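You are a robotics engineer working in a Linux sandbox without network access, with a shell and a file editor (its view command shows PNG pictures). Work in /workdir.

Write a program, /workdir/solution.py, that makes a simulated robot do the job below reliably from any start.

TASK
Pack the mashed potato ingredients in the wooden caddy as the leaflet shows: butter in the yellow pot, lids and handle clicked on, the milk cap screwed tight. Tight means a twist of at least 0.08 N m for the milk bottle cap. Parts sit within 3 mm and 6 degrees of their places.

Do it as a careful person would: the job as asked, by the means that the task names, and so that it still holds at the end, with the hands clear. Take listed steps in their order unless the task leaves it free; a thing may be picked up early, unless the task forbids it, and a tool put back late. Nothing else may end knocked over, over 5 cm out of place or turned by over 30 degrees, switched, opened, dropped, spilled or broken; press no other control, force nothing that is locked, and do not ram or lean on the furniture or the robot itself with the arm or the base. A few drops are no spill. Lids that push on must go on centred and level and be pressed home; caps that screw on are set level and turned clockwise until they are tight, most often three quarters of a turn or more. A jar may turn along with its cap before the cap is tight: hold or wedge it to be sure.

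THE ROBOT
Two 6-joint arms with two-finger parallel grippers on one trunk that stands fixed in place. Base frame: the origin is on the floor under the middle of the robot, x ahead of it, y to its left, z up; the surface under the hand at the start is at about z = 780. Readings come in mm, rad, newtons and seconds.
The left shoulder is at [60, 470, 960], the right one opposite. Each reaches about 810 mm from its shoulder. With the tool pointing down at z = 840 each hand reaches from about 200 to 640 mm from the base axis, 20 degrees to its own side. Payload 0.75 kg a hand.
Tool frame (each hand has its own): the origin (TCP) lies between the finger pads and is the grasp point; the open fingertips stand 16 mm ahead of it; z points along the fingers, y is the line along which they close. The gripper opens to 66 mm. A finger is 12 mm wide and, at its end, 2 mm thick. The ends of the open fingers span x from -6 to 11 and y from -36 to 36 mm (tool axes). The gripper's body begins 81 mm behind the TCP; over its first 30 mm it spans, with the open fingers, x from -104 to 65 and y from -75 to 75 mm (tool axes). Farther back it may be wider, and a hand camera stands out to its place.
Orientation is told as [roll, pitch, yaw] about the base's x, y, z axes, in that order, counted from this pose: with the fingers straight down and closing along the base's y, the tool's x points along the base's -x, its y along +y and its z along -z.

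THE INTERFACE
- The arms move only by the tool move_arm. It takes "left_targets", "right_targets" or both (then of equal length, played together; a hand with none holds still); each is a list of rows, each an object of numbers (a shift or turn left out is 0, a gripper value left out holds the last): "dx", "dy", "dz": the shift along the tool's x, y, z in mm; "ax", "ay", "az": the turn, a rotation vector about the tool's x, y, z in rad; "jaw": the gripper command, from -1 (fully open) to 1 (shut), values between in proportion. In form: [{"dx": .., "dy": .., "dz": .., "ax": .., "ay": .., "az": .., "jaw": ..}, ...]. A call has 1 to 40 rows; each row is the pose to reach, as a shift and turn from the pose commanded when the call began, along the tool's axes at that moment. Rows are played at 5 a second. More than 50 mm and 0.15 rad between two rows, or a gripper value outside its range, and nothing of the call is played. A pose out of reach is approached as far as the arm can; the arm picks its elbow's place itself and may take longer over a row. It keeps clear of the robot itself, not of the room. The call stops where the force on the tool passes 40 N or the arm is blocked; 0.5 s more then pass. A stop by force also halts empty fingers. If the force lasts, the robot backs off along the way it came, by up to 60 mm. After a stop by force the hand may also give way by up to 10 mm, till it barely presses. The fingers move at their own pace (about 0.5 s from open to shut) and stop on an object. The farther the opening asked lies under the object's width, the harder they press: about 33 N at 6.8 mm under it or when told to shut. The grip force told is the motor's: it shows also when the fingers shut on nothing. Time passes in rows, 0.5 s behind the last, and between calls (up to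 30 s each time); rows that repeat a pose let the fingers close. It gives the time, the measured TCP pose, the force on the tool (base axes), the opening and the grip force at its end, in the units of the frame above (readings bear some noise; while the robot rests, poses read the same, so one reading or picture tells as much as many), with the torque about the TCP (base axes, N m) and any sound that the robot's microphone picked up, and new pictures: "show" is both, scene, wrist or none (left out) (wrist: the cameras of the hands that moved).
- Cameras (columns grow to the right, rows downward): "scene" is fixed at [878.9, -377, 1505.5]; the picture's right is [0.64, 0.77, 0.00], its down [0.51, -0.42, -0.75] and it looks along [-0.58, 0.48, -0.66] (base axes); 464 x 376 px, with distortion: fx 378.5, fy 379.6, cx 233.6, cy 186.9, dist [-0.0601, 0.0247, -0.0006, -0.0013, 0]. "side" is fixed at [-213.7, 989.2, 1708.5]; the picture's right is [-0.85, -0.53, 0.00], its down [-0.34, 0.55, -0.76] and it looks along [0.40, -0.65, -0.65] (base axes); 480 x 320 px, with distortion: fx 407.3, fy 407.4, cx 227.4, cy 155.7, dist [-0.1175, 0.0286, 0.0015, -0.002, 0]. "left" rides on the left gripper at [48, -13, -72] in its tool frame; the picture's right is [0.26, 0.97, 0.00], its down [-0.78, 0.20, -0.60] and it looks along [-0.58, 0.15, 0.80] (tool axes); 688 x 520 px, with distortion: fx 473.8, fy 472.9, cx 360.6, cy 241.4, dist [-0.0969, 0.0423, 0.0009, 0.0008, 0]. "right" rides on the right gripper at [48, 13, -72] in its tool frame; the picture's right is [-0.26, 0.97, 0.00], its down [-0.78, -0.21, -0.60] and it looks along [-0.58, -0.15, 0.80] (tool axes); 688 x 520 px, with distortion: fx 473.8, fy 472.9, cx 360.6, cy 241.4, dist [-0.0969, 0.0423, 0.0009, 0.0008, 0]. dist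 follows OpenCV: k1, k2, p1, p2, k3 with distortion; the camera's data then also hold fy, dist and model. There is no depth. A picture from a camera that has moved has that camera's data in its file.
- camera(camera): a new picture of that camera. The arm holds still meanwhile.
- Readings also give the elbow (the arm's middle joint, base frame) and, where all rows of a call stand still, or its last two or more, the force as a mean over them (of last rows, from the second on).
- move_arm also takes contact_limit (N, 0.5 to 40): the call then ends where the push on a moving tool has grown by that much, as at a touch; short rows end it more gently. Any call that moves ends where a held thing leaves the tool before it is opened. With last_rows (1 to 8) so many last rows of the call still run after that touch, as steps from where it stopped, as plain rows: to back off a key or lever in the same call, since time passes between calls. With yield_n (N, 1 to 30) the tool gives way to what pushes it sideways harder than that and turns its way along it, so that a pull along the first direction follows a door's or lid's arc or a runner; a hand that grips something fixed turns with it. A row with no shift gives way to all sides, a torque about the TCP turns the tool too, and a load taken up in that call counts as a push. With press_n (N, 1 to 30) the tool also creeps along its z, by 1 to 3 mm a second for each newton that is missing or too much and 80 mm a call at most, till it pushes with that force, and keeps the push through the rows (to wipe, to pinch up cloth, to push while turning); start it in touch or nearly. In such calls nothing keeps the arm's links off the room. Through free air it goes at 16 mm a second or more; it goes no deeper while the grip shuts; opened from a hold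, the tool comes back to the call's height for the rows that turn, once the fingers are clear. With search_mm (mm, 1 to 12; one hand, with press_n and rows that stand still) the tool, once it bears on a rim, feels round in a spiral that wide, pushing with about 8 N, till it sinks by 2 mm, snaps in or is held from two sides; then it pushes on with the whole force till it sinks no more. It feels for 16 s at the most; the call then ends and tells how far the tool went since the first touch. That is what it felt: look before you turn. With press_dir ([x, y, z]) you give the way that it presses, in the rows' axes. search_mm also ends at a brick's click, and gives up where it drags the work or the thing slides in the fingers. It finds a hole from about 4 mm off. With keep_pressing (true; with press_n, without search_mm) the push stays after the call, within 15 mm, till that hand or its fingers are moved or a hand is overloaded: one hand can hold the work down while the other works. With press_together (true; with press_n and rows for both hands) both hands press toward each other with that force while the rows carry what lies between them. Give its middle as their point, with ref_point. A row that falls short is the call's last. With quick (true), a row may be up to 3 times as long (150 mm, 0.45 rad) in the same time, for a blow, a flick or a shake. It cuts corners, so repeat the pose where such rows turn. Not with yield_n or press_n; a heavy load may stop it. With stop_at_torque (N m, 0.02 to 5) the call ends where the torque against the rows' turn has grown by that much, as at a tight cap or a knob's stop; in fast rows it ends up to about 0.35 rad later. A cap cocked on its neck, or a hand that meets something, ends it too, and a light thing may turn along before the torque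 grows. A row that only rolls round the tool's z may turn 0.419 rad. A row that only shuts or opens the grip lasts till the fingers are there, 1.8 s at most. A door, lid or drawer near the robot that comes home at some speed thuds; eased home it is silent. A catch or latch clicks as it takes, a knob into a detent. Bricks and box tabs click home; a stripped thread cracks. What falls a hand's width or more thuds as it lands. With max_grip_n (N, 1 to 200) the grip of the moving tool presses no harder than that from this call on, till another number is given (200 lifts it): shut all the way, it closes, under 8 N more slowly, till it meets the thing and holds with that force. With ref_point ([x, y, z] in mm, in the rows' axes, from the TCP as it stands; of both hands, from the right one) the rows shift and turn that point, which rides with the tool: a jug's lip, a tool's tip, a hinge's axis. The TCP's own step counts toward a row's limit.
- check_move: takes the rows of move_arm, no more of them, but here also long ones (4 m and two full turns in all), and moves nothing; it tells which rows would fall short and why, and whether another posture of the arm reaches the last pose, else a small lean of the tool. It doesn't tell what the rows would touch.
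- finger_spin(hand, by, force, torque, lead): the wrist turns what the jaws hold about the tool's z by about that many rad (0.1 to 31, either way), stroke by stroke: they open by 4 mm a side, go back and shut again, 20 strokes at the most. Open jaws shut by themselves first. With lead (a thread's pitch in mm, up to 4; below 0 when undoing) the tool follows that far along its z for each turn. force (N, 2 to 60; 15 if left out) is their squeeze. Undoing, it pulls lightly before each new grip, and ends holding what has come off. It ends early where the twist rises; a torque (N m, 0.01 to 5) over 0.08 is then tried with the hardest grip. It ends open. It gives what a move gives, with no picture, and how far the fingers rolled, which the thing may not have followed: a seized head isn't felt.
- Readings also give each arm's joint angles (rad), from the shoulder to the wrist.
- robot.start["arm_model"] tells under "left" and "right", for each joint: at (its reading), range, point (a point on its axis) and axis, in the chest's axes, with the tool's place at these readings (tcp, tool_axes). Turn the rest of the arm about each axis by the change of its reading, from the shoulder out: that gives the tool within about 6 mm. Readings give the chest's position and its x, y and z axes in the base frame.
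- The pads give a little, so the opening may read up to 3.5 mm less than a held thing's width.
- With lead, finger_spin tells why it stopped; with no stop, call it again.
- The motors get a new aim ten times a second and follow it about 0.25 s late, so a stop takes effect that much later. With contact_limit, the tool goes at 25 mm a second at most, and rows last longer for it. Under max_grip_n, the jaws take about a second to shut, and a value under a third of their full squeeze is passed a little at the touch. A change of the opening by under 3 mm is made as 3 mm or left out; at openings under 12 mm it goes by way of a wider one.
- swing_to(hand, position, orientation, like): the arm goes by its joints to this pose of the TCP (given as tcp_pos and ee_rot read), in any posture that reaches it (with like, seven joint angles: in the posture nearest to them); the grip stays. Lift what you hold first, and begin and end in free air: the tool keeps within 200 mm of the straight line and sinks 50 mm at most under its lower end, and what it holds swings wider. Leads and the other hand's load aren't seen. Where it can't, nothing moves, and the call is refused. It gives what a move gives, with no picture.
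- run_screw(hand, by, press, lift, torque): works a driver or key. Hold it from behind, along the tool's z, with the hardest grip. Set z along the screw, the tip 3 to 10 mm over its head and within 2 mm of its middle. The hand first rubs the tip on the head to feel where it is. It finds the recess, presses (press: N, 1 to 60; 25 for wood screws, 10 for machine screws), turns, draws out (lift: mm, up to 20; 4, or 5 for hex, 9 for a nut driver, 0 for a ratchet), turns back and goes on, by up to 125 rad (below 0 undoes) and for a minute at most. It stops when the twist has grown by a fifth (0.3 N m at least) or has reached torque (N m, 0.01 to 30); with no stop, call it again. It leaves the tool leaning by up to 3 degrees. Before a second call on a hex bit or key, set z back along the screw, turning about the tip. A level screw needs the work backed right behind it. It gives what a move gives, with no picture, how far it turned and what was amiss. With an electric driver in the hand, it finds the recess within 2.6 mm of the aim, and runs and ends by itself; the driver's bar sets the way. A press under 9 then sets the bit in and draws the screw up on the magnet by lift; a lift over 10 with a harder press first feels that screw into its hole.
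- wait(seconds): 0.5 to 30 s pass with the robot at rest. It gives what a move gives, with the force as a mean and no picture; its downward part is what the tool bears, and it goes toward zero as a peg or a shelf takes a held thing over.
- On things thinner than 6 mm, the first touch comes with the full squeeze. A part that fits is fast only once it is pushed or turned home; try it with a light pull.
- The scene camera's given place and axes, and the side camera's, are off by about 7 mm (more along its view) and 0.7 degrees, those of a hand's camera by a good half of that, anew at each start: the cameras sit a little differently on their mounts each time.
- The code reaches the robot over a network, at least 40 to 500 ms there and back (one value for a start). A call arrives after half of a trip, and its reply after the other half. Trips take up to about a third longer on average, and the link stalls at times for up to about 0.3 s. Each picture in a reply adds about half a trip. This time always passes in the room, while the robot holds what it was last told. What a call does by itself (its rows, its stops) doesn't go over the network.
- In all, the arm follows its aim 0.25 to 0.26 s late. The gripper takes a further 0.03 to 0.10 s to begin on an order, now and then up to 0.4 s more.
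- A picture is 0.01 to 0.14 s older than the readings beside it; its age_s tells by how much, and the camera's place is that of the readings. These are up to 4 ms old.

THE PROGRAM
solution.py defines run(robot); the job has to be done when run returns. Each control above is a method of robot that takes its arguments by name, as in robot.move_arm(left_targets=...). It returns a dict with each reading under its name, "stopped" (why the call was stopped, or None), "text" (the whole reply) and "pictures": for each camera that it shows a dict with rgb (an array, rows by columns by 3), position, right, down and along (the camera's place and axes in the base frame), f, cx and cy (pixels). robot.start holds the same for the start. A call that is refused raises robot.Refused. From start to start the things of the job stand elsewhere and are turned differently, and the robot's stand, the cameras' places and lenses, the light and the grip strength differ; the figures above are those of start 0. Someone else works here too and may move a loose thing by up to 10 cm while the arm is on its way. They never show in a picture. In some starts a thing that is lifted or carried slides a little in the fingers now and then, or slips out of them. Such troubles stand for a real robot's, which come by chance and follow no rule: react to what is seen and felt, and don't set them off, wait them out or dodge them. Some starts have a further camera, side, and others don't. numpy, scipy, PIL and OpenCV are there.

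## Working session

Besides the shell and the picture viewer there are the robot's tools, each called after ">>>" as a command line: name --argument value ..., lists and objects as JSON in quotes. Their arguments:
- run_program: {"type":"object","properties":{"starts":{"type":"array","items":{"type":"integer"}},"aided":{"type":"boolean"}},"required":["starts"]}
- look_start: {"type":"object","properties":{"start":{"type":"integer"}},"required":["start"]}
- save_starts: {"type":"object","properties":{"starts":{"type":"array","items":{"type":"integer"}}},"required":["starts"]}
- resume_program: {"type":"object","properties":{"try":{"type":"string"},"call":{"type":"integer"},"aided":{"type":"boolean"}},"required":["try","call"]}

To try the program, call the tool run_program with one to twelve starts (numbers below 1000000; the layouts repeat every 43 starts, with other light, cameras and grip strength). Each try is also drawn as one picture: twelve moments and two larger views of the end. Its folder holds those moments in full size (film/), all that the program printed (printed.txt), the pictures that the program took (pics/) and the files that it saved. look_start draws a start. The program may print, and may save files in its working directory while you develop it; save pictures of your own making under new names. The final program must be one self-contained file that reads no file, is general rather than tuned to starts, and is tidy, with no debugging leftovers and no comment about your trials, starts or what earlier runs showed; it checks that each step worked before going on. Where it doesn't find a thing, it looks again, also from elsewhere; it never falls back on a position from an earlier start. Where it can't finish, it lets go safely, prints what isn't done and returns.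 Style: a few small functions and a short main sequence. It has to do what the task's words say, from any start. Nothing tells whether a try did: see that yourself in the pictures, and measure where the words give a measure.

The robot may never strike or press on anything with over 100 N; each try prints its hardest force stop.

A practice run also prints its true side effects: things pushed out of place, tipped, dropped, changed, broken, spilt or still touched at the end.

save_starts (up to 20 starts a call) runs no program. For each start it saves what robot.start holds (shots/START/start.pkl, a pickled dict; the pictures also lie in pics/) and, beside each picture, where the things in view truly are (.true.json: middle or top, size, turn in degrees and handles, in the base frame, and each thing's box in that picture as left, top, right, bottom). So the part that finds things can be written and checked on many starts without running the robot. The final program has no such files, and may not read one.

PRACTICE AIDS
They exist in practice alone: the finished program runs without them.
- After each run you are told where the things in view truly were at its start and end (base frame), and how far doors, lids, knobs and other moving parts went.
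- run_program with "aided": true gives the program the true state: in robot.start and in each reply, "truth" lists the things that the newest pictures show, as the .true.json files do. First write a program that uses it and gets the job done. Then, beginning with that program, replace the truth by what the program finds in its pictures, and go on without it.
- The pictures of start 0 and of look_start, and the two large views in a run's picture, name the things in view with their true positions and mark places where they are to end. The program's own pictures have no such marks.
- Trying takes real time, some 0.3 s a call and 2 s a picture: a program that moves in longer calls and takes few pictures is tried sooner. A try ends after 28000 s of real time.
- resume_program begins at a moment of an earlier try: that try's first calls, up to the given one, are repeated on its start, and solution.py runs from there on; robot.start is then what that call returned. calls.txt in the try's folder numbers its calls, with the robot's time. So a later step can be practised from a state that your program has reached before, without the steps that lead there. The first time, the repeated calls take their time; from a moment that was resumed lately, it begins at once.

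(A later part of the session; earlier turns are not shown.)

View /workdir/v/b.png

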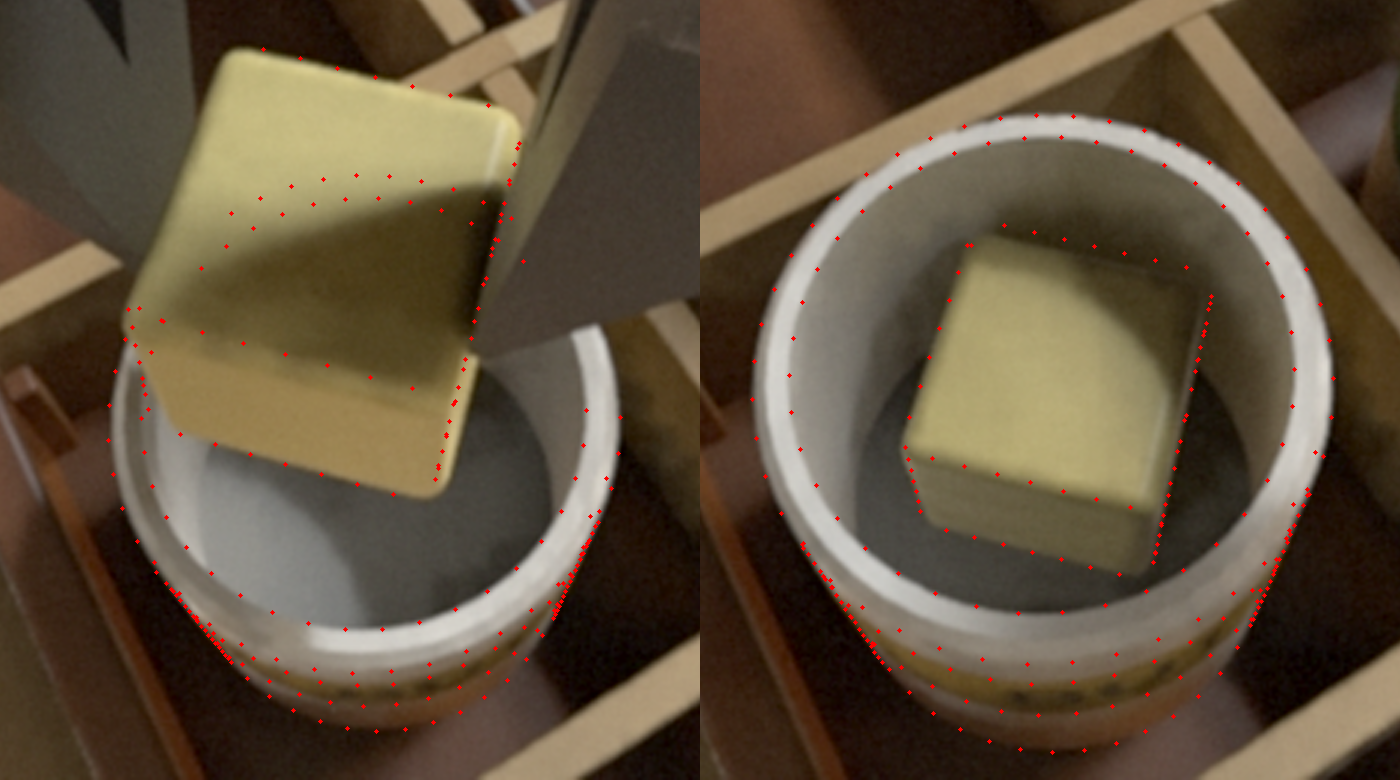

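```bash
cd /workdir; md5sum solution.py final_065.py; df -h /workdir | tail -1
```

```text
f675f4ad6b0e7e7a19fd028aea831b7b  solution.py
f675f4ad6b0e7e7a19fd028aea831b7b  final_065.py
/dev/vda        252G   21G   61G  26% /
```

>>> run_program --starts '[1036,1037,1038,1039,1040,1041,1042,1043,1044,1045,1046,1047]'

```text
start 1036: the program ran to its end; ended at 2007 s after 729 calls; force stops 0; side effects: none; picture: runs/066_start1036/film.png
truly, at the start (base frame, mm): long divider middle [560.0, -330.0, 811.0], turned -90.0 degrees; short divider middle [515.0, -330.0, 811.0], turned -90.0 degrees; short divider middle [470.0, -330.0, 811.0], turned -90.0 degrees; garlic pot middle [328.0, 330.0, 820.0], turned -135.0 degrees; celery leaves pot middle [353.0, 240.0, 820.0], turned -90.0 degrees; cream cheese pot middle [353.0, 155.0, 820.0], turned -90.0 degrees; butter pot middle [444.0, 390.0, 814.0], turned -27.0 degrees; butter cube middle [443.0, 240.0, 804.0], turned -78.0 degrees; small milk bottle middle [363.0, -245.0, 837.0], turned -90.0 degrees; salt shaker middle [408.0, -370.0, 823.0], turned -90.0 degrees; pepper shaker middle [408.0, -432.0, 823.0], turned -90.0 degrees; purple pot lid middle [533.0, 240.0, 798.0], turned -90.0 degrees; green pot lid middle [443.0, 155.0, 798.0], turned -90.0 degrees; blue pot lid middle [444.0, 298.0, 798.0], turned -177.0 degrees; yellow pot lid middle [533.0, 155.0, 798.0], turned -90.0 degrees; milk bottle cap middle [345.0, -529.0, 787.0], turned -155.0 degrees
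truly, at the end (base frame, mm): long divider middle [416.0, -50.0, 817.0], turned -89.0 degrees; short divider middle [417.0, -87.0, 817.0], turned -179.0 degrees; short divider middle [417.0, -13.0, 817.0], turned -179.0 degrees; garlic pot middle [379.0, 24.0, 826.0], turned -150.0 degrees; celery leaves pot middle [380.0, -50.0, 826.0], turned -77.0 degrees; cream cheese pot middle [452.0, 24.0, 826.0], turned -84.0 degrees; butter pot middle [455.0, -51.0, 826.0], turned -148.0 degrees; butter cube middle [453.0, -50.0, 826.0], turned -60.0 degrees; small milk bottle middle [454.0, -123.0, 843.0], turned -108.0 degrees; salt shaker middle [381.0, -107.0, 829.0], turned -16.0 degrees; pepper shaker middle [380.0, -142.0, 829.0], turned -29.0 degrees; purple pot lid middle [379.0, 24.0, 853.0], turned -119.0 degrees; green pot lid middle [380.0, -50.0, 853.0], turned -91.0 degrees; blue pot lid middle [452.0, 24.0, 853.0], turned 158.0 degrees; yellow pot lid middle [455.0, -51.0, 853.0], turned -113.0 degrees; milk bottle cap middle [454.0, -123.0, 885.0], turned 54.0 degrees
The caddy is packed.

start 1037: the program ran to its end; ended at 1887 s after 718 calls; force stops 0; side effects: none; picture: runs/066_start1037/film.png
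truly, at the start (base frame, mm): long divider middle [560.0, -330.0, 811.0], turned -90.0 degrees; short divider middle [515.0, -330.0, 811.0], turned -90.0 degrees; short divider middle [470.0, -330.0, 811.0], turned -90.0 degrees; garlic pot middle [340.0, 390.0, 814.0], turned 25.0 degrees; celery leaves pot middle [353.0, 240.0, 820.0], turned -90.0 degrees; cream cheese pot middle [353.0, 155.0, 820.0], turned -90.0 degrees; butter pot middle [447.0, 332.0, 820.0], turned 90.0 degrees; butter cube middle [443.0, 240.0, 804.0], turned -78.0 degrees; small milk bottle middle [363.0, -245.0, 837.0], turned -90.0 degrees; salt shaker middle [449.0, -499.0, 811.0], turned 17.0 degrees; pepper shaker middle [464.0, -222.0, 823.0], turned -86.0 degrees; purple pot lid middle [533.0, 240.0, 798.0], turned -90.0 degrees; green pot lid middle [443.0, 155.0, 798.0], turned -90.0 degrees; blue pot lid middle [533.0, 325.0, 798.0], turned -90.0 degrees; yellow pot lid middle [533.0, 155.0, 798.0], turned -90.0 degrees; milk bottle cap middle [348.0, -315.0, 799.0], turned -90.0 degrees
truly, at the end (base frame, mm): long divider middle [410.0, -47.0, 817.0], turned -89.0 degrees; short divider middle [411.0, -84.0, 817.0], turned -179.0 degrees; short divider middle [409.0, -10.0, 817.0], turned -179.0 degrees; garlic pot middle [373.0, 26.0, 826.0], turned -77.0 degrees; celery leaves pot middle [373.0, -48.0, 826.0], turned -122.0 degrees; cream cheese pot middle [445.0, 27.0, 826.0], turned -87.0 degrees; butter pot middle [448.0, -46.0, 826.0], turned 109.0 degrees; butter cube middle [446.0, -43.0, 826.0], turned -150.0 degrees; small milk bottle middle [448.0, -121.0, 843.0], turned -89.0 degrees; salt shaker middle [376.0, -105.0, 829.0], turned 107.0 degrees; pepper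 shaker middle [376.0, -140.0, 829.0], turned -38.0 degrees; purple pot lid middle [373.0, 26.0, 853.0], turned -125.0 degrees; green pot lid middle [373.0, -48.0, 853.0], turned -99.0 degrees; blue pot lid middle [445.0, 27.0, 853.0], turned -108.0 degrees; yellow pot lid middle [448.0, -46.0, 853.0], turned -84.0 degrees; milk bottle cap middle [448.0, -121.0, 885.0], turned 70.0 degrees
The caddy is packed.

start 1038: the program ran to its end; ended at 2021 s after 733 calls; force stops 0; side effects: none; picture: runs/066_start1038/film.png
truly, at the start (base frame, mm): long divider middle [560.0, -330.0, 811.0], turned -90.0 degrees; short divider middle [515.0, -330.0, 811.0], turned -90.0 degrees; short divider middle [470.0, -330.0, 811.0], turned -90.0 degrees; garlic pot middle [344.0, 320.0, 820.0], turned -33.0 degrees; celery leaves pot middle [353.0, 240.0, 820.0], turned -90.0 degrees; cream cheese pot middle [353.0, 155.0, 820.0], turned -90.0 degrees; butter pot middle [455.0, 351.0, 820.0], turned 156.0 degrees; butter cube middle [443.0, 240.0, 804.0], turned -78.0 degrees; small milk bottle middle [363.0, -245.0, 837.0], turned -90.0 degrees; salt shaker middle [408.0, -370.0, 823.0], turned -90.0 degrees; pepper shaker middle [408.0, -432.0, 823.0], turned -90.0 degrees; purple pot lid middle [533.0, 240.0, 798.0], turned -90.0 degrees; green pot lid middle [443.0, 155.0, 798.0], turned -90.0 degrees; blue pot lid middle [533.0, 325.0, 798.0], turned -90.0 degrees; yellow pot lid middle [533.0, 155.0, 798.0], turned -90.0 degrees; milk bottle cap middle [348.0, -315.0, 799.0], turned -90.0 degrees
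truly, at the end (base frame, mm): long divider middle [411.0, -46.0, 817.0], turned -89.0 degrees; short divider middle [412.0, -83.0, 817.0], turned -179.0 degrees; short divider middle [411.0, -10.0, 817.0], turned -179.0 degrees; garlic pot middle [373.0, 27.0, 826.0], turned -58.0 degrees; celery leaves pot middle [374.0, -47.0, 826.0], turned -138.0 degrees; cream cheese pot middle [448.0, 27.0, 826.0], turned -88.0 degrees; butter pot middle [449.0, -47.0, 826.0], turned 178.0 degrees; butter cube middle [449.0, -48.0, 826.0], turned -60.0 degrees; small milk bottle middle [449.0, -121.0, 843.0], turned -97.0 degrees; salt shaker middle [375.0, -104.0, 829.0], turned -17.0 degrees; pepper shaker middle [376.0, -140.0, 829.0], turned -14.0 degrees; purple pot lid middle [373.0, 27.0, 853.0], turned -130.0 degrees; green pot lid middle [374.0, -47.0, 853.0], turned -95.0 degrees; blue pot lid middle [448.0, 27.0, 853.0], turned -112.0 degrees; yellow pot lid middle [449.0, -47.0, 853.0], turned -52.0 degrees; milk bottle cap middle [449.0, -121.0, 885.0], turned 76.0 degrees
The caddy is packed.

start 1039: the program ran to its end; ended at 1877 s after 718 calls; force stops 0; side effects: none; picture: runs/066_start1039/film.png
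truly, at the start (base frame, mm): long divider middle [460.0, -280.0, 811.0], turned -90.0 degrees; short divider middle [415.0, -280.0, 811.0], turned -90.0 degrees; short divider middle [370.0, -280.0, 811.0], turned -90.0 degrees; garlic pot middle [215.0, 406.0, 820.0], turned -81.0 degrees; celery leaves pot middle [253.0, 290.0, 820.0], turned -90.0 degrees; cream cheese pot middle [253.0, 205.0, 820.0], turned -90.0 degrees; butter pot middle [332.0, 419.0, 820.0], turned 21.0 degrees; butter cube middle [343.0, 290.0, 804.0], turned -78.0 degrees; small milk bottle middle [263.0, -195.0, 837.0], turned -90.0 degrees; salt shaker middle [308.0, -320.0, 823.0], turned -90.0 degrees; pepper shaker middle [314.0, -459.0, 811.0], turned 36.0 degrees; purple pot lid middle [433.0, 290.0, 798.0], turned -90.0 degrees; green pot lid middle [343.0, 205.0, 798.0], turned -90.0 degrees; blue pot lid middle [410.0, 379.0, 798.0], turned -3.0 degrees; yellow pot lid middle [433.0, 205.0, 798.0], turned -90.0 degrees; milk bottle cap middle [257.0, -446.0, 787.0], turned -36.0 degrees
truly, at the end (base frame, mm): long divider middle [312.0, 3.0, 817.0], turned -89.0 degrees; short divider middle [313.0, -35.0, 817.0], turned -179.0 degrees; short divider middle [312.0, 39.0, 817.0], turned -179.0 degrees; garlic pot middle [275.0, 76.0, 826.0], turned -109.0 degrees; celery leaves pot middle [275.0, 2.0, 826.0], turned -91.0 degrees; cream cheese pot middle [348.0, 76.0, 826.0], turned -85.0 degrees; butter pot middle [350.0, 2.0, 826.0], turned -11.0 degrees; butter cube middle [349.0, 2.0, 826.0], turned -179.0 degrees; small milk bottle middle [350.0, -71.0, 843.0], turned -98.0 degrees; salt shaker middle [277.0, -55.0, 829.0], turned -26.0 degrees; pepper shaker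 middle [277.0, -89.0, 829.0], turned 111.0 degrees; purple pot lid middle [275.0, 76.0, 853.0], turned -125.0 degrees; green pot lid middle [275.0, 2.0, 853.0], turned -97.0 degrees; blue pot lid middle [348.0, 76.0, 853.0], turned -44.0 degrees; yellow pot lid middle [350.0, 2.0, 853.0], turned -114.0 degrees; milk bottle cap middle [350.0, -71.0, 885.0], turned 84.0 degrees
The caddy is packed.

start 1040: the program ran to its end; ended at 2092 s after 841 calls; force stops 0; side effects: none; picture: runs/066_start1040/film.png
truly, at the start (base frame, mm): long divider middle [610.0, -230.0, 811.0], turned -90.0 degrees; short divider middle [565.0, -230.0, 811.0], turned -90.0 degrees; short divider middle [520.0, -230.0, 811.0], turned -90.0 degrees; garlic pot middle [374.0, 408.0, 820.0], turned -100.0 degrees; celery leaves pot middle [403.0, 340.0, 820.0], turned -90.0 degrees; cream cheese pot middle [403.0, 255.0, 820.0], turned -90.0 degrees; butter pot middle [495.0, 444.0, 820.0], turned -7.0 degrees; butter cube middle [493.0, 340.0, 804.0], turned -78.0 degrees; small milk bottle middle [413.0, -145.0, 837.0], turned -90.0 degrees; salt shaker middle [559.0, -115.0, 823.0], turned -175.0 degrees; pepper shaker middle [492.0, -419.0, 811.0], turned -144.0 degrees; purple pot lid middle [583.0, 340.0, 798.0], turned -90.0 degrees; green pot lid middle [493.0, 255.0, 798.0], turned -90.0 degrees; blue pot lid middle [583.0, 425.0, 798.0], turned -90.0 degrees; yellow pot lid middle [583.0, 255.0, 798.0], turned -90.0 degrees; milk bottle cap middle [417.0, -422.0, 787.0], turned 137.0 degrees
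truly, at the end (base frame, mm): long divider middle [465.0, 52.0, 817.0], turned -89.0 degrees; short divider middle [466.0, 15.0, 817.0], turned -179.0 degrees; short divider middle [465.0, 89.0, 817.0], turned 1.0 degrees; garlic pot middle [427.0, 126.0, 826.0], turned -129.0 degrees; celery leaves pot middle [428.0, 50.0, 826.0], turned -108.0 degrees; cream cheese pot middle [501.0, 127.0, 826.0], turned -92.0 degrees; butter pot middle [502.0, 52.0, 826.0], turned -42.0 degrees; butter cube middle [503.0, 52.0, 826.0], turned -133.0 degrees; small milk bottle middle [503.0, -21.0, 843.0], turned -7.0 degrees; salt shaker middle [430.0, -5.0, 829.0], turned -127.0 degrees; pepper shaker middle [429.0, -40.0, 829.0], turned -74.0 degrees; purple pot lid middle [427.0, 126.0, 853.0], turned -113.0 degrees; green pot lid middle [428.0, 50.0, 853.0], turned -129.0 degrees; blue pot lid middle [501.0, 127.0, 853.0], turned -132.0 degrees; yellow pot lid middle [502.0, 52.0, 853.0], turned -106.0 degrees; milk bottle cap middle [503.0, -21.0, 885.0], turned 159.0 degrees
Trying again: the milk bottle is not where it was, or out of reach
The caddy is packed.

start 1041: the program ran to its end; ended at 2322 s after 892 calls; force stops 0; side effects: none; picture: runs/066_start1041/film.png
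truly, at the start (base frame, mm): long divider middle [660.0, -230.0, 811.0], turned -90.0 degrees; short divider middle [615.0, -230.0, 811.0], turned -90.0 degrees; short divider middle [570.0, -230.0, 811.0], turned -90.0 degrees; garlic pot middle [453.0, 425.0, 820.0], turned -90.0 degrees; celery leaves pot middle [453.0, 340.0, 820.0], turned -90.0 degrees; cream cheese pot middle [453.0, 255.0, 820.0], turned -90.0 degrees; butter pot middle [521.0, 430.0, 820.0], turned -77.0 degrees; butter cube middle [543.0, 340.0, 804.0], turned -78.0 degrees; small milk bottle middle [463.0, -145.0, 837.0], turned -90.0 degrees; salt shaker middle [580.0, -399.0, 811.0], turned 92.0 degrees; pepper shaker middle [429.0, -414.0, 811.0], turned -175.0 degrees; purple pot lid middle [633.0, 340.0, 798.0], turned -90.0 degrees; green pot lid middle [543.0, 255.0, 798.0], turned -90.0 degrees; blue pot lid middle [606.0, 475.0, 797.0], turned 127.0 degrees; yellow pot lid middle [633.0, 255.0, 798.0], turned -90.0 degrees; milk bottle cap middle [448.0, -215.0, 799.0], turned -90.0 degrees
truly, at the end (base frame, mm): long divider middle [533.0, 50.0, 817.0], turned -81.0 degrees; short divider middle [540.0, 13.0, 817.0], turned -171.0 degrees; short divider middle [527.0, 85.0, 817.0], turned 9.0 degrees; garlic pot middle [485.0, 117.0, 826.0], turned -121.0 degrees; celery leaves pot middle [497.0, 43.0, 826.0], turned -114.0 degrees; cream cheese pot middle [559.0, 128.0, 826.0], turned -100.0 degrees; butter pot middle [570.0, 54.0, 826.0], turned -148.0 degrees; butter cube middle [567.0, 56.0, 826.0], turned -36.0 degrees; small milk bottle middle [583.0, -18.0, 843.0], turned 62.0 degrees; salt shaker middle [507.0, -13.0, 829.0], turned 122.0 degrees; pepper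 shaker middle [512.0, -47.0, 829.0], turned -169.0 degrees; purple pot lid middle [485.0, 117.0, 853.0], turned -115.0 degrees; green pot lid middle [497.0, 43.0, 853.0], turned -103.0 degrees; blue pot lid middle [559.0, 128.0, 853.0], turned 27.0 degrees; yellow pot lid middle [570.0, 54.0, 853.0], turned -92.0 degrees; milk bottle cap middle [583.0, -18.0, 885.0], turned 145.0 degrees
Trying again: the left hand was stopped: stopped in row 6 (left hand): the held thing left the tool; the commanded pose is now the measured one
Trying again: the cap has come off
Trying again: the milk cap is not where it was, or out of reach
The caddy is packed.

start 1042: the program ran to its end; ended at 2103 s after 746 calls; force stops 0; side effects: none; picture: runs/066_start1042/film.png
truly, at the start (base frame, mm): long divider middle [510.0, -280.0, 811.0], turned -90.0 degrees; short divider middle [465.0, -280.0, 811.0], turned -90.0 degrees; short divider middle [420.0, -280.0, 811.0], turned -90.0 degrees; garlic pot middle [308.0, 395.0, 820.0], turned 153.0 degrees; celery leaves pot middle [303.0, 290.0, 820.0], turned -90.0 degrees; cream cheese pot middle [303.0, 205.0, 820.0], turned -90.0 degrees; butter pot middle [403.0, 373.0, 820.0], turned 67.0 degrees; butter cube middle [393.0, 290.0, 804.0], turned -78.0 degrees; small milk bottle middle [313.0, -195.0, 837.0], turned -90.0 degrees; salt shaker middle [349.0, -466.0, 811.0], turned 82.0 degrees; pepper shaker middle [415.0, -466.0, 794.0], turned 0.0 degrees; purple pot lid middle [483.0, 290.0, 798.0], turned -90.0 degrees; green pot lid middle [393.0, 205.0, 798.0], turned -90.0 degrees; blue pot lid middle [483.0, 375.0, 798.0], turned -90.0 degrees; yellow pot lid middle [483.0, 205.0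, 798.0], turned -90.0 degrees; milk bottle cap middle [298.0, -265.0, 799.0], turned -90.0 degrees
truly, at the end (base frame, mm): long divider middle [363.0, 4.0, 817.0], turned -89.0 degrees; short divider middle [364.0, -33.0, 817.0], turned -179.0 degrees; short divider middle [362.0, 41.0, 817.0], turned -179.0 degrees; garlic pot middle [325.0, 77.0, 826.0], turned 125.0 degrees; celery leaves pot middle [325.0, 3.0, 826.0], turned -100.0 degrees; cream cheese pot middle [398.0, 78.0, 826.0], turned -75.0 degrees; butter pot middle [401.0, 3.0, 826.0], turned 40.0 degrees; butter cube middle [404.0, 3.0, 826.0], turned -148.0 degrees; small milk bottle middle [401.0, -71.0, 843.0], turned -108.0 degrees; salt shaker middle [328.0, -54.0, 829.0], turned 176.0 degrees; pepper shaker middle [328.0, -88.0, 829.0], turned -71.0 degrees; purple pot lid middle [325.0, 77.0, 853.0], turned -128.0 degrees; green pot lid middle [325.0, 3.0, 853.0], turned -94.0 degrees; blue pot lid middle [398.0, 78.0, 853.0], turned -133.0 degrees; yellow pot lid middle [401.0, 3.0, 853.0], turned -113.0 degrees; milk bottle cap middle [401.0, -71.0, 885.0], turned 68.0 degrees
The caddy is packed.

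start 1043: the program ran to its end; ended at 2050 s after 760 calls; force stops 0; side effects: none; picture: runs/066_start1043/film.png
truly, at the start (base frame, mm): long divider middle [510.0, -280.0, 811.0], turned -90.0 degrees; short divider middle [465.0, -280.0, 811.0], turned -90.0 degrees; short divider middle [420.0, -280.0, 811.0], turned -90.0 degrees; garlic pot middle [303.0, 375.0, 820.0], turned -90.0 degrees; celery leaves pot middle [303.0, 290.0, 820.0], turned -90.0 degrees; cream cheese pot middle [303.0, 205.0, 820.0], turned -90.0 degrees; butter pot middle [393.0, 375.0, 820.0], turned -90.0 degrees; butter cube middle [393.0, 290.0, 804.0], turned -78.0 degrees; small milk bottle middle [313.0, -195.0, 837.0], turned -90.0 degrees; salt shaker middle [416.0, -167.0, 823.0], turned 128.0 degrees; pepper shaker middle [430.0, -469.0, 794.0], turned -179.0 degrees; purple pot lid middle [483.0, 290.0, 798.0], turned -90.0 degrees; green pot lid middle [393.0, 205.0, 798.0], turned -90.0 degrees; blue pot lid middle [483.0, 375.0, 798.0], turned -90.0 degrees; yellow pot lid middle [483.0, 205.0, 798.0], turned -90.0 degrees; milk bottle cap middle [298.0, -265.0, 799.0], turned -90.0 degrees
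truly, at the end (base frame, mm): long divider middle [364.0, 4.0, 817.0], turned -90.0 degrees; short divider middle [365.0, -34.0, 817.0], turned -180.0 degrees; short divider middle [364.0, 40.0, 817.0], turned -180.0 degrees; garlic pot middle [327.0, 77.0, 826.0], turned -103.0 degrees; celery leaves pot middle [326.0, 3.0, 826.0], turned -91.0 degrees; cream cheese pot middle [401.0, 77.0, 826.0], turned -107.0 degrees; butter pot middle [401.0, 2.0, 826.0], turned -129.0 degrees; butter cube middle [401.0, 2.0, 826.0], turned -149.0 degrees; small milk bottle middle [401.0, -71.0, 843.0], turned -96.0 degrees; salt shaker middle [329.0, -54.0, 829.0], turned 146.0 degrees; pepper shaker middle [329.0, -88.0, 829.0], turned 110.0 degrees; purple pot lid middle [327.0, 77.0, 853.0], turned -129.0 degrees; green pot lid middle [326.0, 3.0, 853.0], turned -114.0 degrees; blue pot lid middle [401.0, 77.0, 853.0], turned -121.0 degrees; yellow pot lid middle [401.0, 2.0, 853.0], turned -101.0 degrees; milk bottle cap middle [401.0, -71.0, 885.0], turned 66.0 degrees
The caddy is packed.

start 1044: the program ran to its end; ended at 2058 s after 773 calls; force stops 0; side effects: none; picture: runs/066_start1044/film.png
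truly, at the start (base frame, mm): long divider middle [510.0, -230.0, 811.0], turned -90.0 degrees; short divider middle [465.0, -230.0, 811.0], turned -90.0 degrees; short divider middle [420.0, -230.0, 811.0], turned -90.0 degrees; garlic pot middle [286.0, 422.0, 820.0], turned -9.0 degrees; celery leaves pot middle [303.0, 340.0, 820.0], turned -90.0 degrees; cream cheese pot middle [303.0, 255.0, 820.0], turned -90.0 degrees; butter pot middle [385.0, 415.0, 820.0], turned -55.0 degrees; butter cube middle [393.0, 340.0, 804.0], turned -78.0 degrees; small milk bottle middle [313.0, -145.0, 837.0], turned -90.0 degrees; salt shaker middle [358.0, -270.0, 823.0], turned -90.0 degrees; pepper shaker middle [322.0, -410.0, 811.0], turned 14.0 degrees; purple pot lid middle [483.0, 340.0, 798.0], turned -90.0 degrees; green pot lid middle [393.0, 255.0, 798.0], turned -90.0 degrees; blue pot lid middle [483.0, 466.0, 798.0], turned 101.0 degrees; yellow pot lid middle [483.0, 255.0, 798.0], turned -90.0 degrees; milk bottle cap middle [298.0, -215.0, 799.0], turned -90.0 degrees
truly, at the end (base frame, mm): long divider middle [364.0, 55.0, 817.0], turned -89.0 degrees; short divider middle [365.0, 18.0, 817.0], turned -179.0 degrees; short divider middle [363.0, 91.0, 817.0], turned 1.0 degrees; garlic pot middle [326.0, 128.0, 826.0], turned -35.0 degrees; celery leaves pot middle [327.0, 52.0, 826.0], turned -107.0 degrees; cream cheese pot middle [401.0, 128.0, 826.0], turned -111.0 degrees; butter pot middle [402.0, 54.0, 826.0], turned -106.0 degrees; butter cube middle [402.0, 50.0, 826.0], turned 180.0 degrees; small milk bottle middle [403.0, -20.0, 843.0], turned -118.0 degrees; salt shaker middle [329.0, -4.0, 829.0], turned -31.0 degrees; pepper shaker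 middle [330.0, -37.0, 829.0], turned 102.0 degrees; purple pot lid middle [326.0, 128.0, 853.0], turned -131.0 degrees; green pot lid middle [327.0, 52.0, 853.0], turned -87.0 degrees; blue pot lid middle [401.0, 128.0, 853.0], turned 54.0 degrees; yellow pot lid middle [402.0, 54.0, 853.0], turned -108.0 degrees; milk bottle cap middle [403.0, -20.0, 885.0], turned 67.0 degrees
The caddy is packed.

start 1045: the program ran to its end; ended at 2409 s after 922 calls; force stops 0; side effects: none; picture: runs/066_start1045/film.png
truly, at the start (base frame, mm): long divider middle [660.0, -380.0, 811.0], turned -90.0 degrees; short divider middle [615.0, -380.0, 811.0], turned -90.0 degrees; short divider middle [570.0, -380.0, 811.0], turned -90.0 degrees; garlic pot middle [469.0, 300.0, 820.0], turned 13.0 degrees; celery leaves pot middle [453.0, 190.0, 820.0], turned -90.0 degrees; cream cheese pot middle [453.0, 105.0, 820.0], turned -90.0 degrees; butter pot middle [559.0, 275.0, 820.0], turned -163.0 degrees; butter cube middle [543.0, 190.0, 804.0], turned -78.0 degrees; small milk bottle middle [463.0, -295.0, 837.0], turned -90.0 degrees; salt shaker middle [508.0, -420.0, 823.0], turned -90.0 degrees; pepper shaker middle [530.0, -562.0, 811.0], turned -125.0 degrees; purple pot lid middle [633.0, 190.0, 798.0], turned -90.0 degrees; green pot lid middle [543.0, 105.0, 798.0], turned -90.0 degrees; blue pot lid middle [633.0, 275.0, 798.0], turned -90.0 degrees; yellow pot lid middle [633.0, 105.0, 798.0], turned -90.0 degrees; milk bottle cap middle [465.0, -549.0, 787.0], turned -130.0 degrees
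truly, at the end (base frame, mm): long divider middle [510.0, -94.0, 817.0], turned -88.0 degrees; short divider middle [513.0, -132.0, 817.0], turned -178.0 degrees; short divider middle [509.0, -58.0, 817.0], turned -178.0 degrees; garlic pot middle [471.0, -23.0, 826.0], turned 29.0 degrees; celery leaves pot middle [473.0, -95.0, 826.0], turned 180.0 degrees; cream cheese pot middle [545.0, -19.0, 826.0], turned -49.0 degrees; butter pot middle [547.0, -93.0, 826.0], turned -102.0 degrees; butter cube middle [545.0, -94.0, 826.0], turned -148.0 degrees; small milk bottle middle [550.0, -167.0, 843.0], turned -42.0 degrees; salt shaker middle [477.0, -153.0, 829.0], turned 4.0 degrees; pepper shaker middle [478.0, -188.0, 829.0], turned -30.0 degrees; purple pot lid middle [471.0, -23.0, 853.0], turned -121.0 degrees; green pot lid middle [473.0, -95.0, 853.0], turned -145.0 degrees; blue pot lid middle [545.0, -19.0, 853.0], turned -160.0 degrees; yellow pot lid middle [547.0, -93.0, 853.0], turned -64.0 degrees; milk bottle cap middle [550.0, -167.0, 885.0], turned 174.0 degrees
Trying again: the left hand was stopped: stopped in row 5 (left hand): the held thing left the tool; the commanded pose is now the measured one
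Trying again: the right hand was stopped: stopped in row 9 (right hand): the held thing left the tool; the commanded pose is now the measured one
The caddy is packed.

start 1046: the program ran to its end; ended at 2402 s after 926 calls; force stops 1, the hardest at 40 N; side effects: none; picture: runs/066_start1046/film.png
truly, at the start (base frame, mm): long divider middle [460.0, -330.0, 811.0], turned -90.0 degrees; short divider middle [415.0, -330.0, 811.0], turned -90.0 degrees; short divider middle [370.0, -330.0, 811.0], turned -90.0 degrees; garlic pot middle [253.0, 325.0, 820.0], turned -90.0 degrees; celery leaves pot middle [253.0, 240.0, 820.0], turned -90.0 degrees; cream cheese pot middle [253.0, 155.0, 820.0], turned -90.0 degrees; butter pot middle [355.0, 337.0, 820.0], turned -53.0 degrees; butter cube middle [343.0, 240.0, 804.0], turned -78.0 degrees; small milk bottle middle [263.0, -245.0, 837.0], turned -90.0 degrees; salt shaker middle [308.0, -370.0, 823.0], turned -90.0 degrees; pepper shaker middle [348.0, -512.0, 811.0], turned -116.0 degrees; purple pot lid middle [433.0, 240.0, 798.0], turned -90.0 degrees; green pot lid middle [343.0, 155.0, 798.0], turned -90.0 degrees; blue pot lid middle [433.0, 325.0, 798.0], turned -90.0 degrees; yellow pot lid middle [433.0, 155.0, 798.0], turned -90.0 degrees; milk bottle cap middle [271.0, -501.0, 787.0], turned 51.0 degrees
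truly, at the end (base frame, mm): long divider middle [304.0, -18.0, 817.0], turned -88.0 degrees; short divider middle [305.0, -56.0, 817.0], turned -178.0 degrees; short divider middle [303.0, 19.0, 817.0], turned -178.0 degrees; garlic pot middle [265.0, 54.0, 826.0], turned -99.0 degrees; celery leaves pot middle [267.0, -19.0, 826.0], turned -86.0 degrees; cream cheese pot middle [338.0, 56.0, 826.0], turned -93.0 degrees; butter pot middle [342.0, -16.0, 826.0], turned -113.0 degrees; butter cube middle [341.0, -18.0, 826.0], turned -56.0 degrees; small milk bottle middle [381.0, -173.0, 815.0], turned 133.0 degrees; salt shaker middle [308.0, -370.0, 823.0], turned -90.0 degrees; pepper shaker middle [348.0, -512.0, 811.0], turned -116.0 degrees; purple pot lid middle [265.0, 54.0, 853.0], turned -121.0 degrees; green pot lid middle [267.0, -19.0, 853.0], turned -121.0 degrees; blue pot lid middle [338.0, 56.0, 853.0], turned -131.0 degrees; yellow pot lid middle [342.0, -16.0, 853.0], turned -103.0 degrees; milk bottle cap middle [350.0, -202.0, 813.0], turned 20.0 degrees
Trying again: the left hand was stopped: stopped in row 8 (left hand): the held thing left the tool; the commanded pose is now the measured one
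Trying again: the cap has come off
Trying again: the milk cap is not to be seen
Trying again: the milk cap is not to be seen
Trying again: the milk cap is not to be seen
Trying again: the milk cap is not to be seen
Trying again: the milk cap or its place is not to be seen
Trying again: the milk cap is not where it was, or out of reach
Trying again: the milk cap is not where it was, or out of reach
Trying again: the milk cap is not to be seen
Trying again: the milk cap is not where it was, or out of reach
Trying again: the right hand was stopped: stopped in row 4 (right hand): the force on the tool passed its limit at 40 N (the readings are from after the stop); the commanded pose is now the measured one
Trying again: the milk cap is not where it was, or out of reach
Given up: the milk cap does not come to sit in its place. Still to pack: ['milk cap', 'salt', 'pepper', 'salt top', 'pepper top', 'handle']

start 1047: the program ran to its end; ended at 1834 s after 703 calls; force stops 0; side effects: none; picture: runs/066_start1047/film.png
truly, at the start (base frame, mm): long divider middle [460.0, -330.0, 811.0], turned -90.0 degrees; short divider middle [415.0, -330.0, 811.0], turned -90.0 degrees; short divider middle [370.0, -330.0, 811.0], turned -90.0 degrees; garlic pot middle [274.0, 362.0, 820.0], turned 167.0 degrees; celery leaves pot middle [253.0, 240.0, 820.0], turned -90.0 degrees; cream cheese pot middle [253.0, 155.0, 820.0], turned -90.0 degrees; butter pot middle [343.0, 325.0, 820.0], turned -90.0 degrees; butter cube middle [343.0, 240.0, 804.0], turned -78.0 degrees; small milk bottle middle [263.0, -245.0, 837.0], turned -90.0 degrees; salt shaker middle [276.0, -522.0, 794.0], turned -177.0 degrees; pepper shaker middle [318.0, -515.0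, 811.0], turned 160.0 degrees; purple pot lid middle [433.0, 240.0, 798.0], turned -90.0 degrees; green pot lid middle [343.0, 155.0, 798.0], turned -90.0 degrees; blue pot lid middle [423.0, 378.0, 796.0], turned 47.0 degrees; yellow pot lid middle [433.0, 155.0, 798.0], turned -90.0 degrees; milk bottle cap middle [248.0, -315.0, 799.0], turned -90.0 degrees
truly, at the end (base frame, mm): long divider middle [311.0, -47.0, 817.0], turned -89.0 degrees; short divider middle [313.0, -84.0, 817.0], turned -179.0 degrees; short divider middle [311.0, -10.0, 817.0], turned -179.0 degrees; garlic pot middle [273.0, 25.0, 826.0], turned 145.0 degrees; celery leaves pot middle [275.0, -48.0, 826.0], turned -93.0 degrees; cream cheese pot middle [346.0, 27.0, 826.0], turned -83.0 degrees; butter pot middle [349.0, -47.0, 826.0], turned -127.0 degrees; small milk bottle middle [350.0, -121.0, 843.0], turned -105.0 degrees; salt shaker middle [276.0, -104.0, 829.0], turned 96.0 degrees; pepper shaker middle [277.0, -139.0, 829.0], turned -119.0 degrees; purple pot lid middle [273.0, 25.0, 853.0], turned -126.0 degrees; green pot lid middle [275.0, -48.0, 853.0], turned -85.0 degrees; blue pot lid middle [346.0, 27.0, 853.0], turned -55.0 degrees; yellow pot lid middle [349.0, -47.0, 853.0], turned -64.0 degrees; milk bottle cap middle [350.0, -121.0, 885.0], turned 68.0 degrees; shaker top middle [277.0, -139.0, 861.0], turned -22.0 degrees
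The caddy is packed.
```

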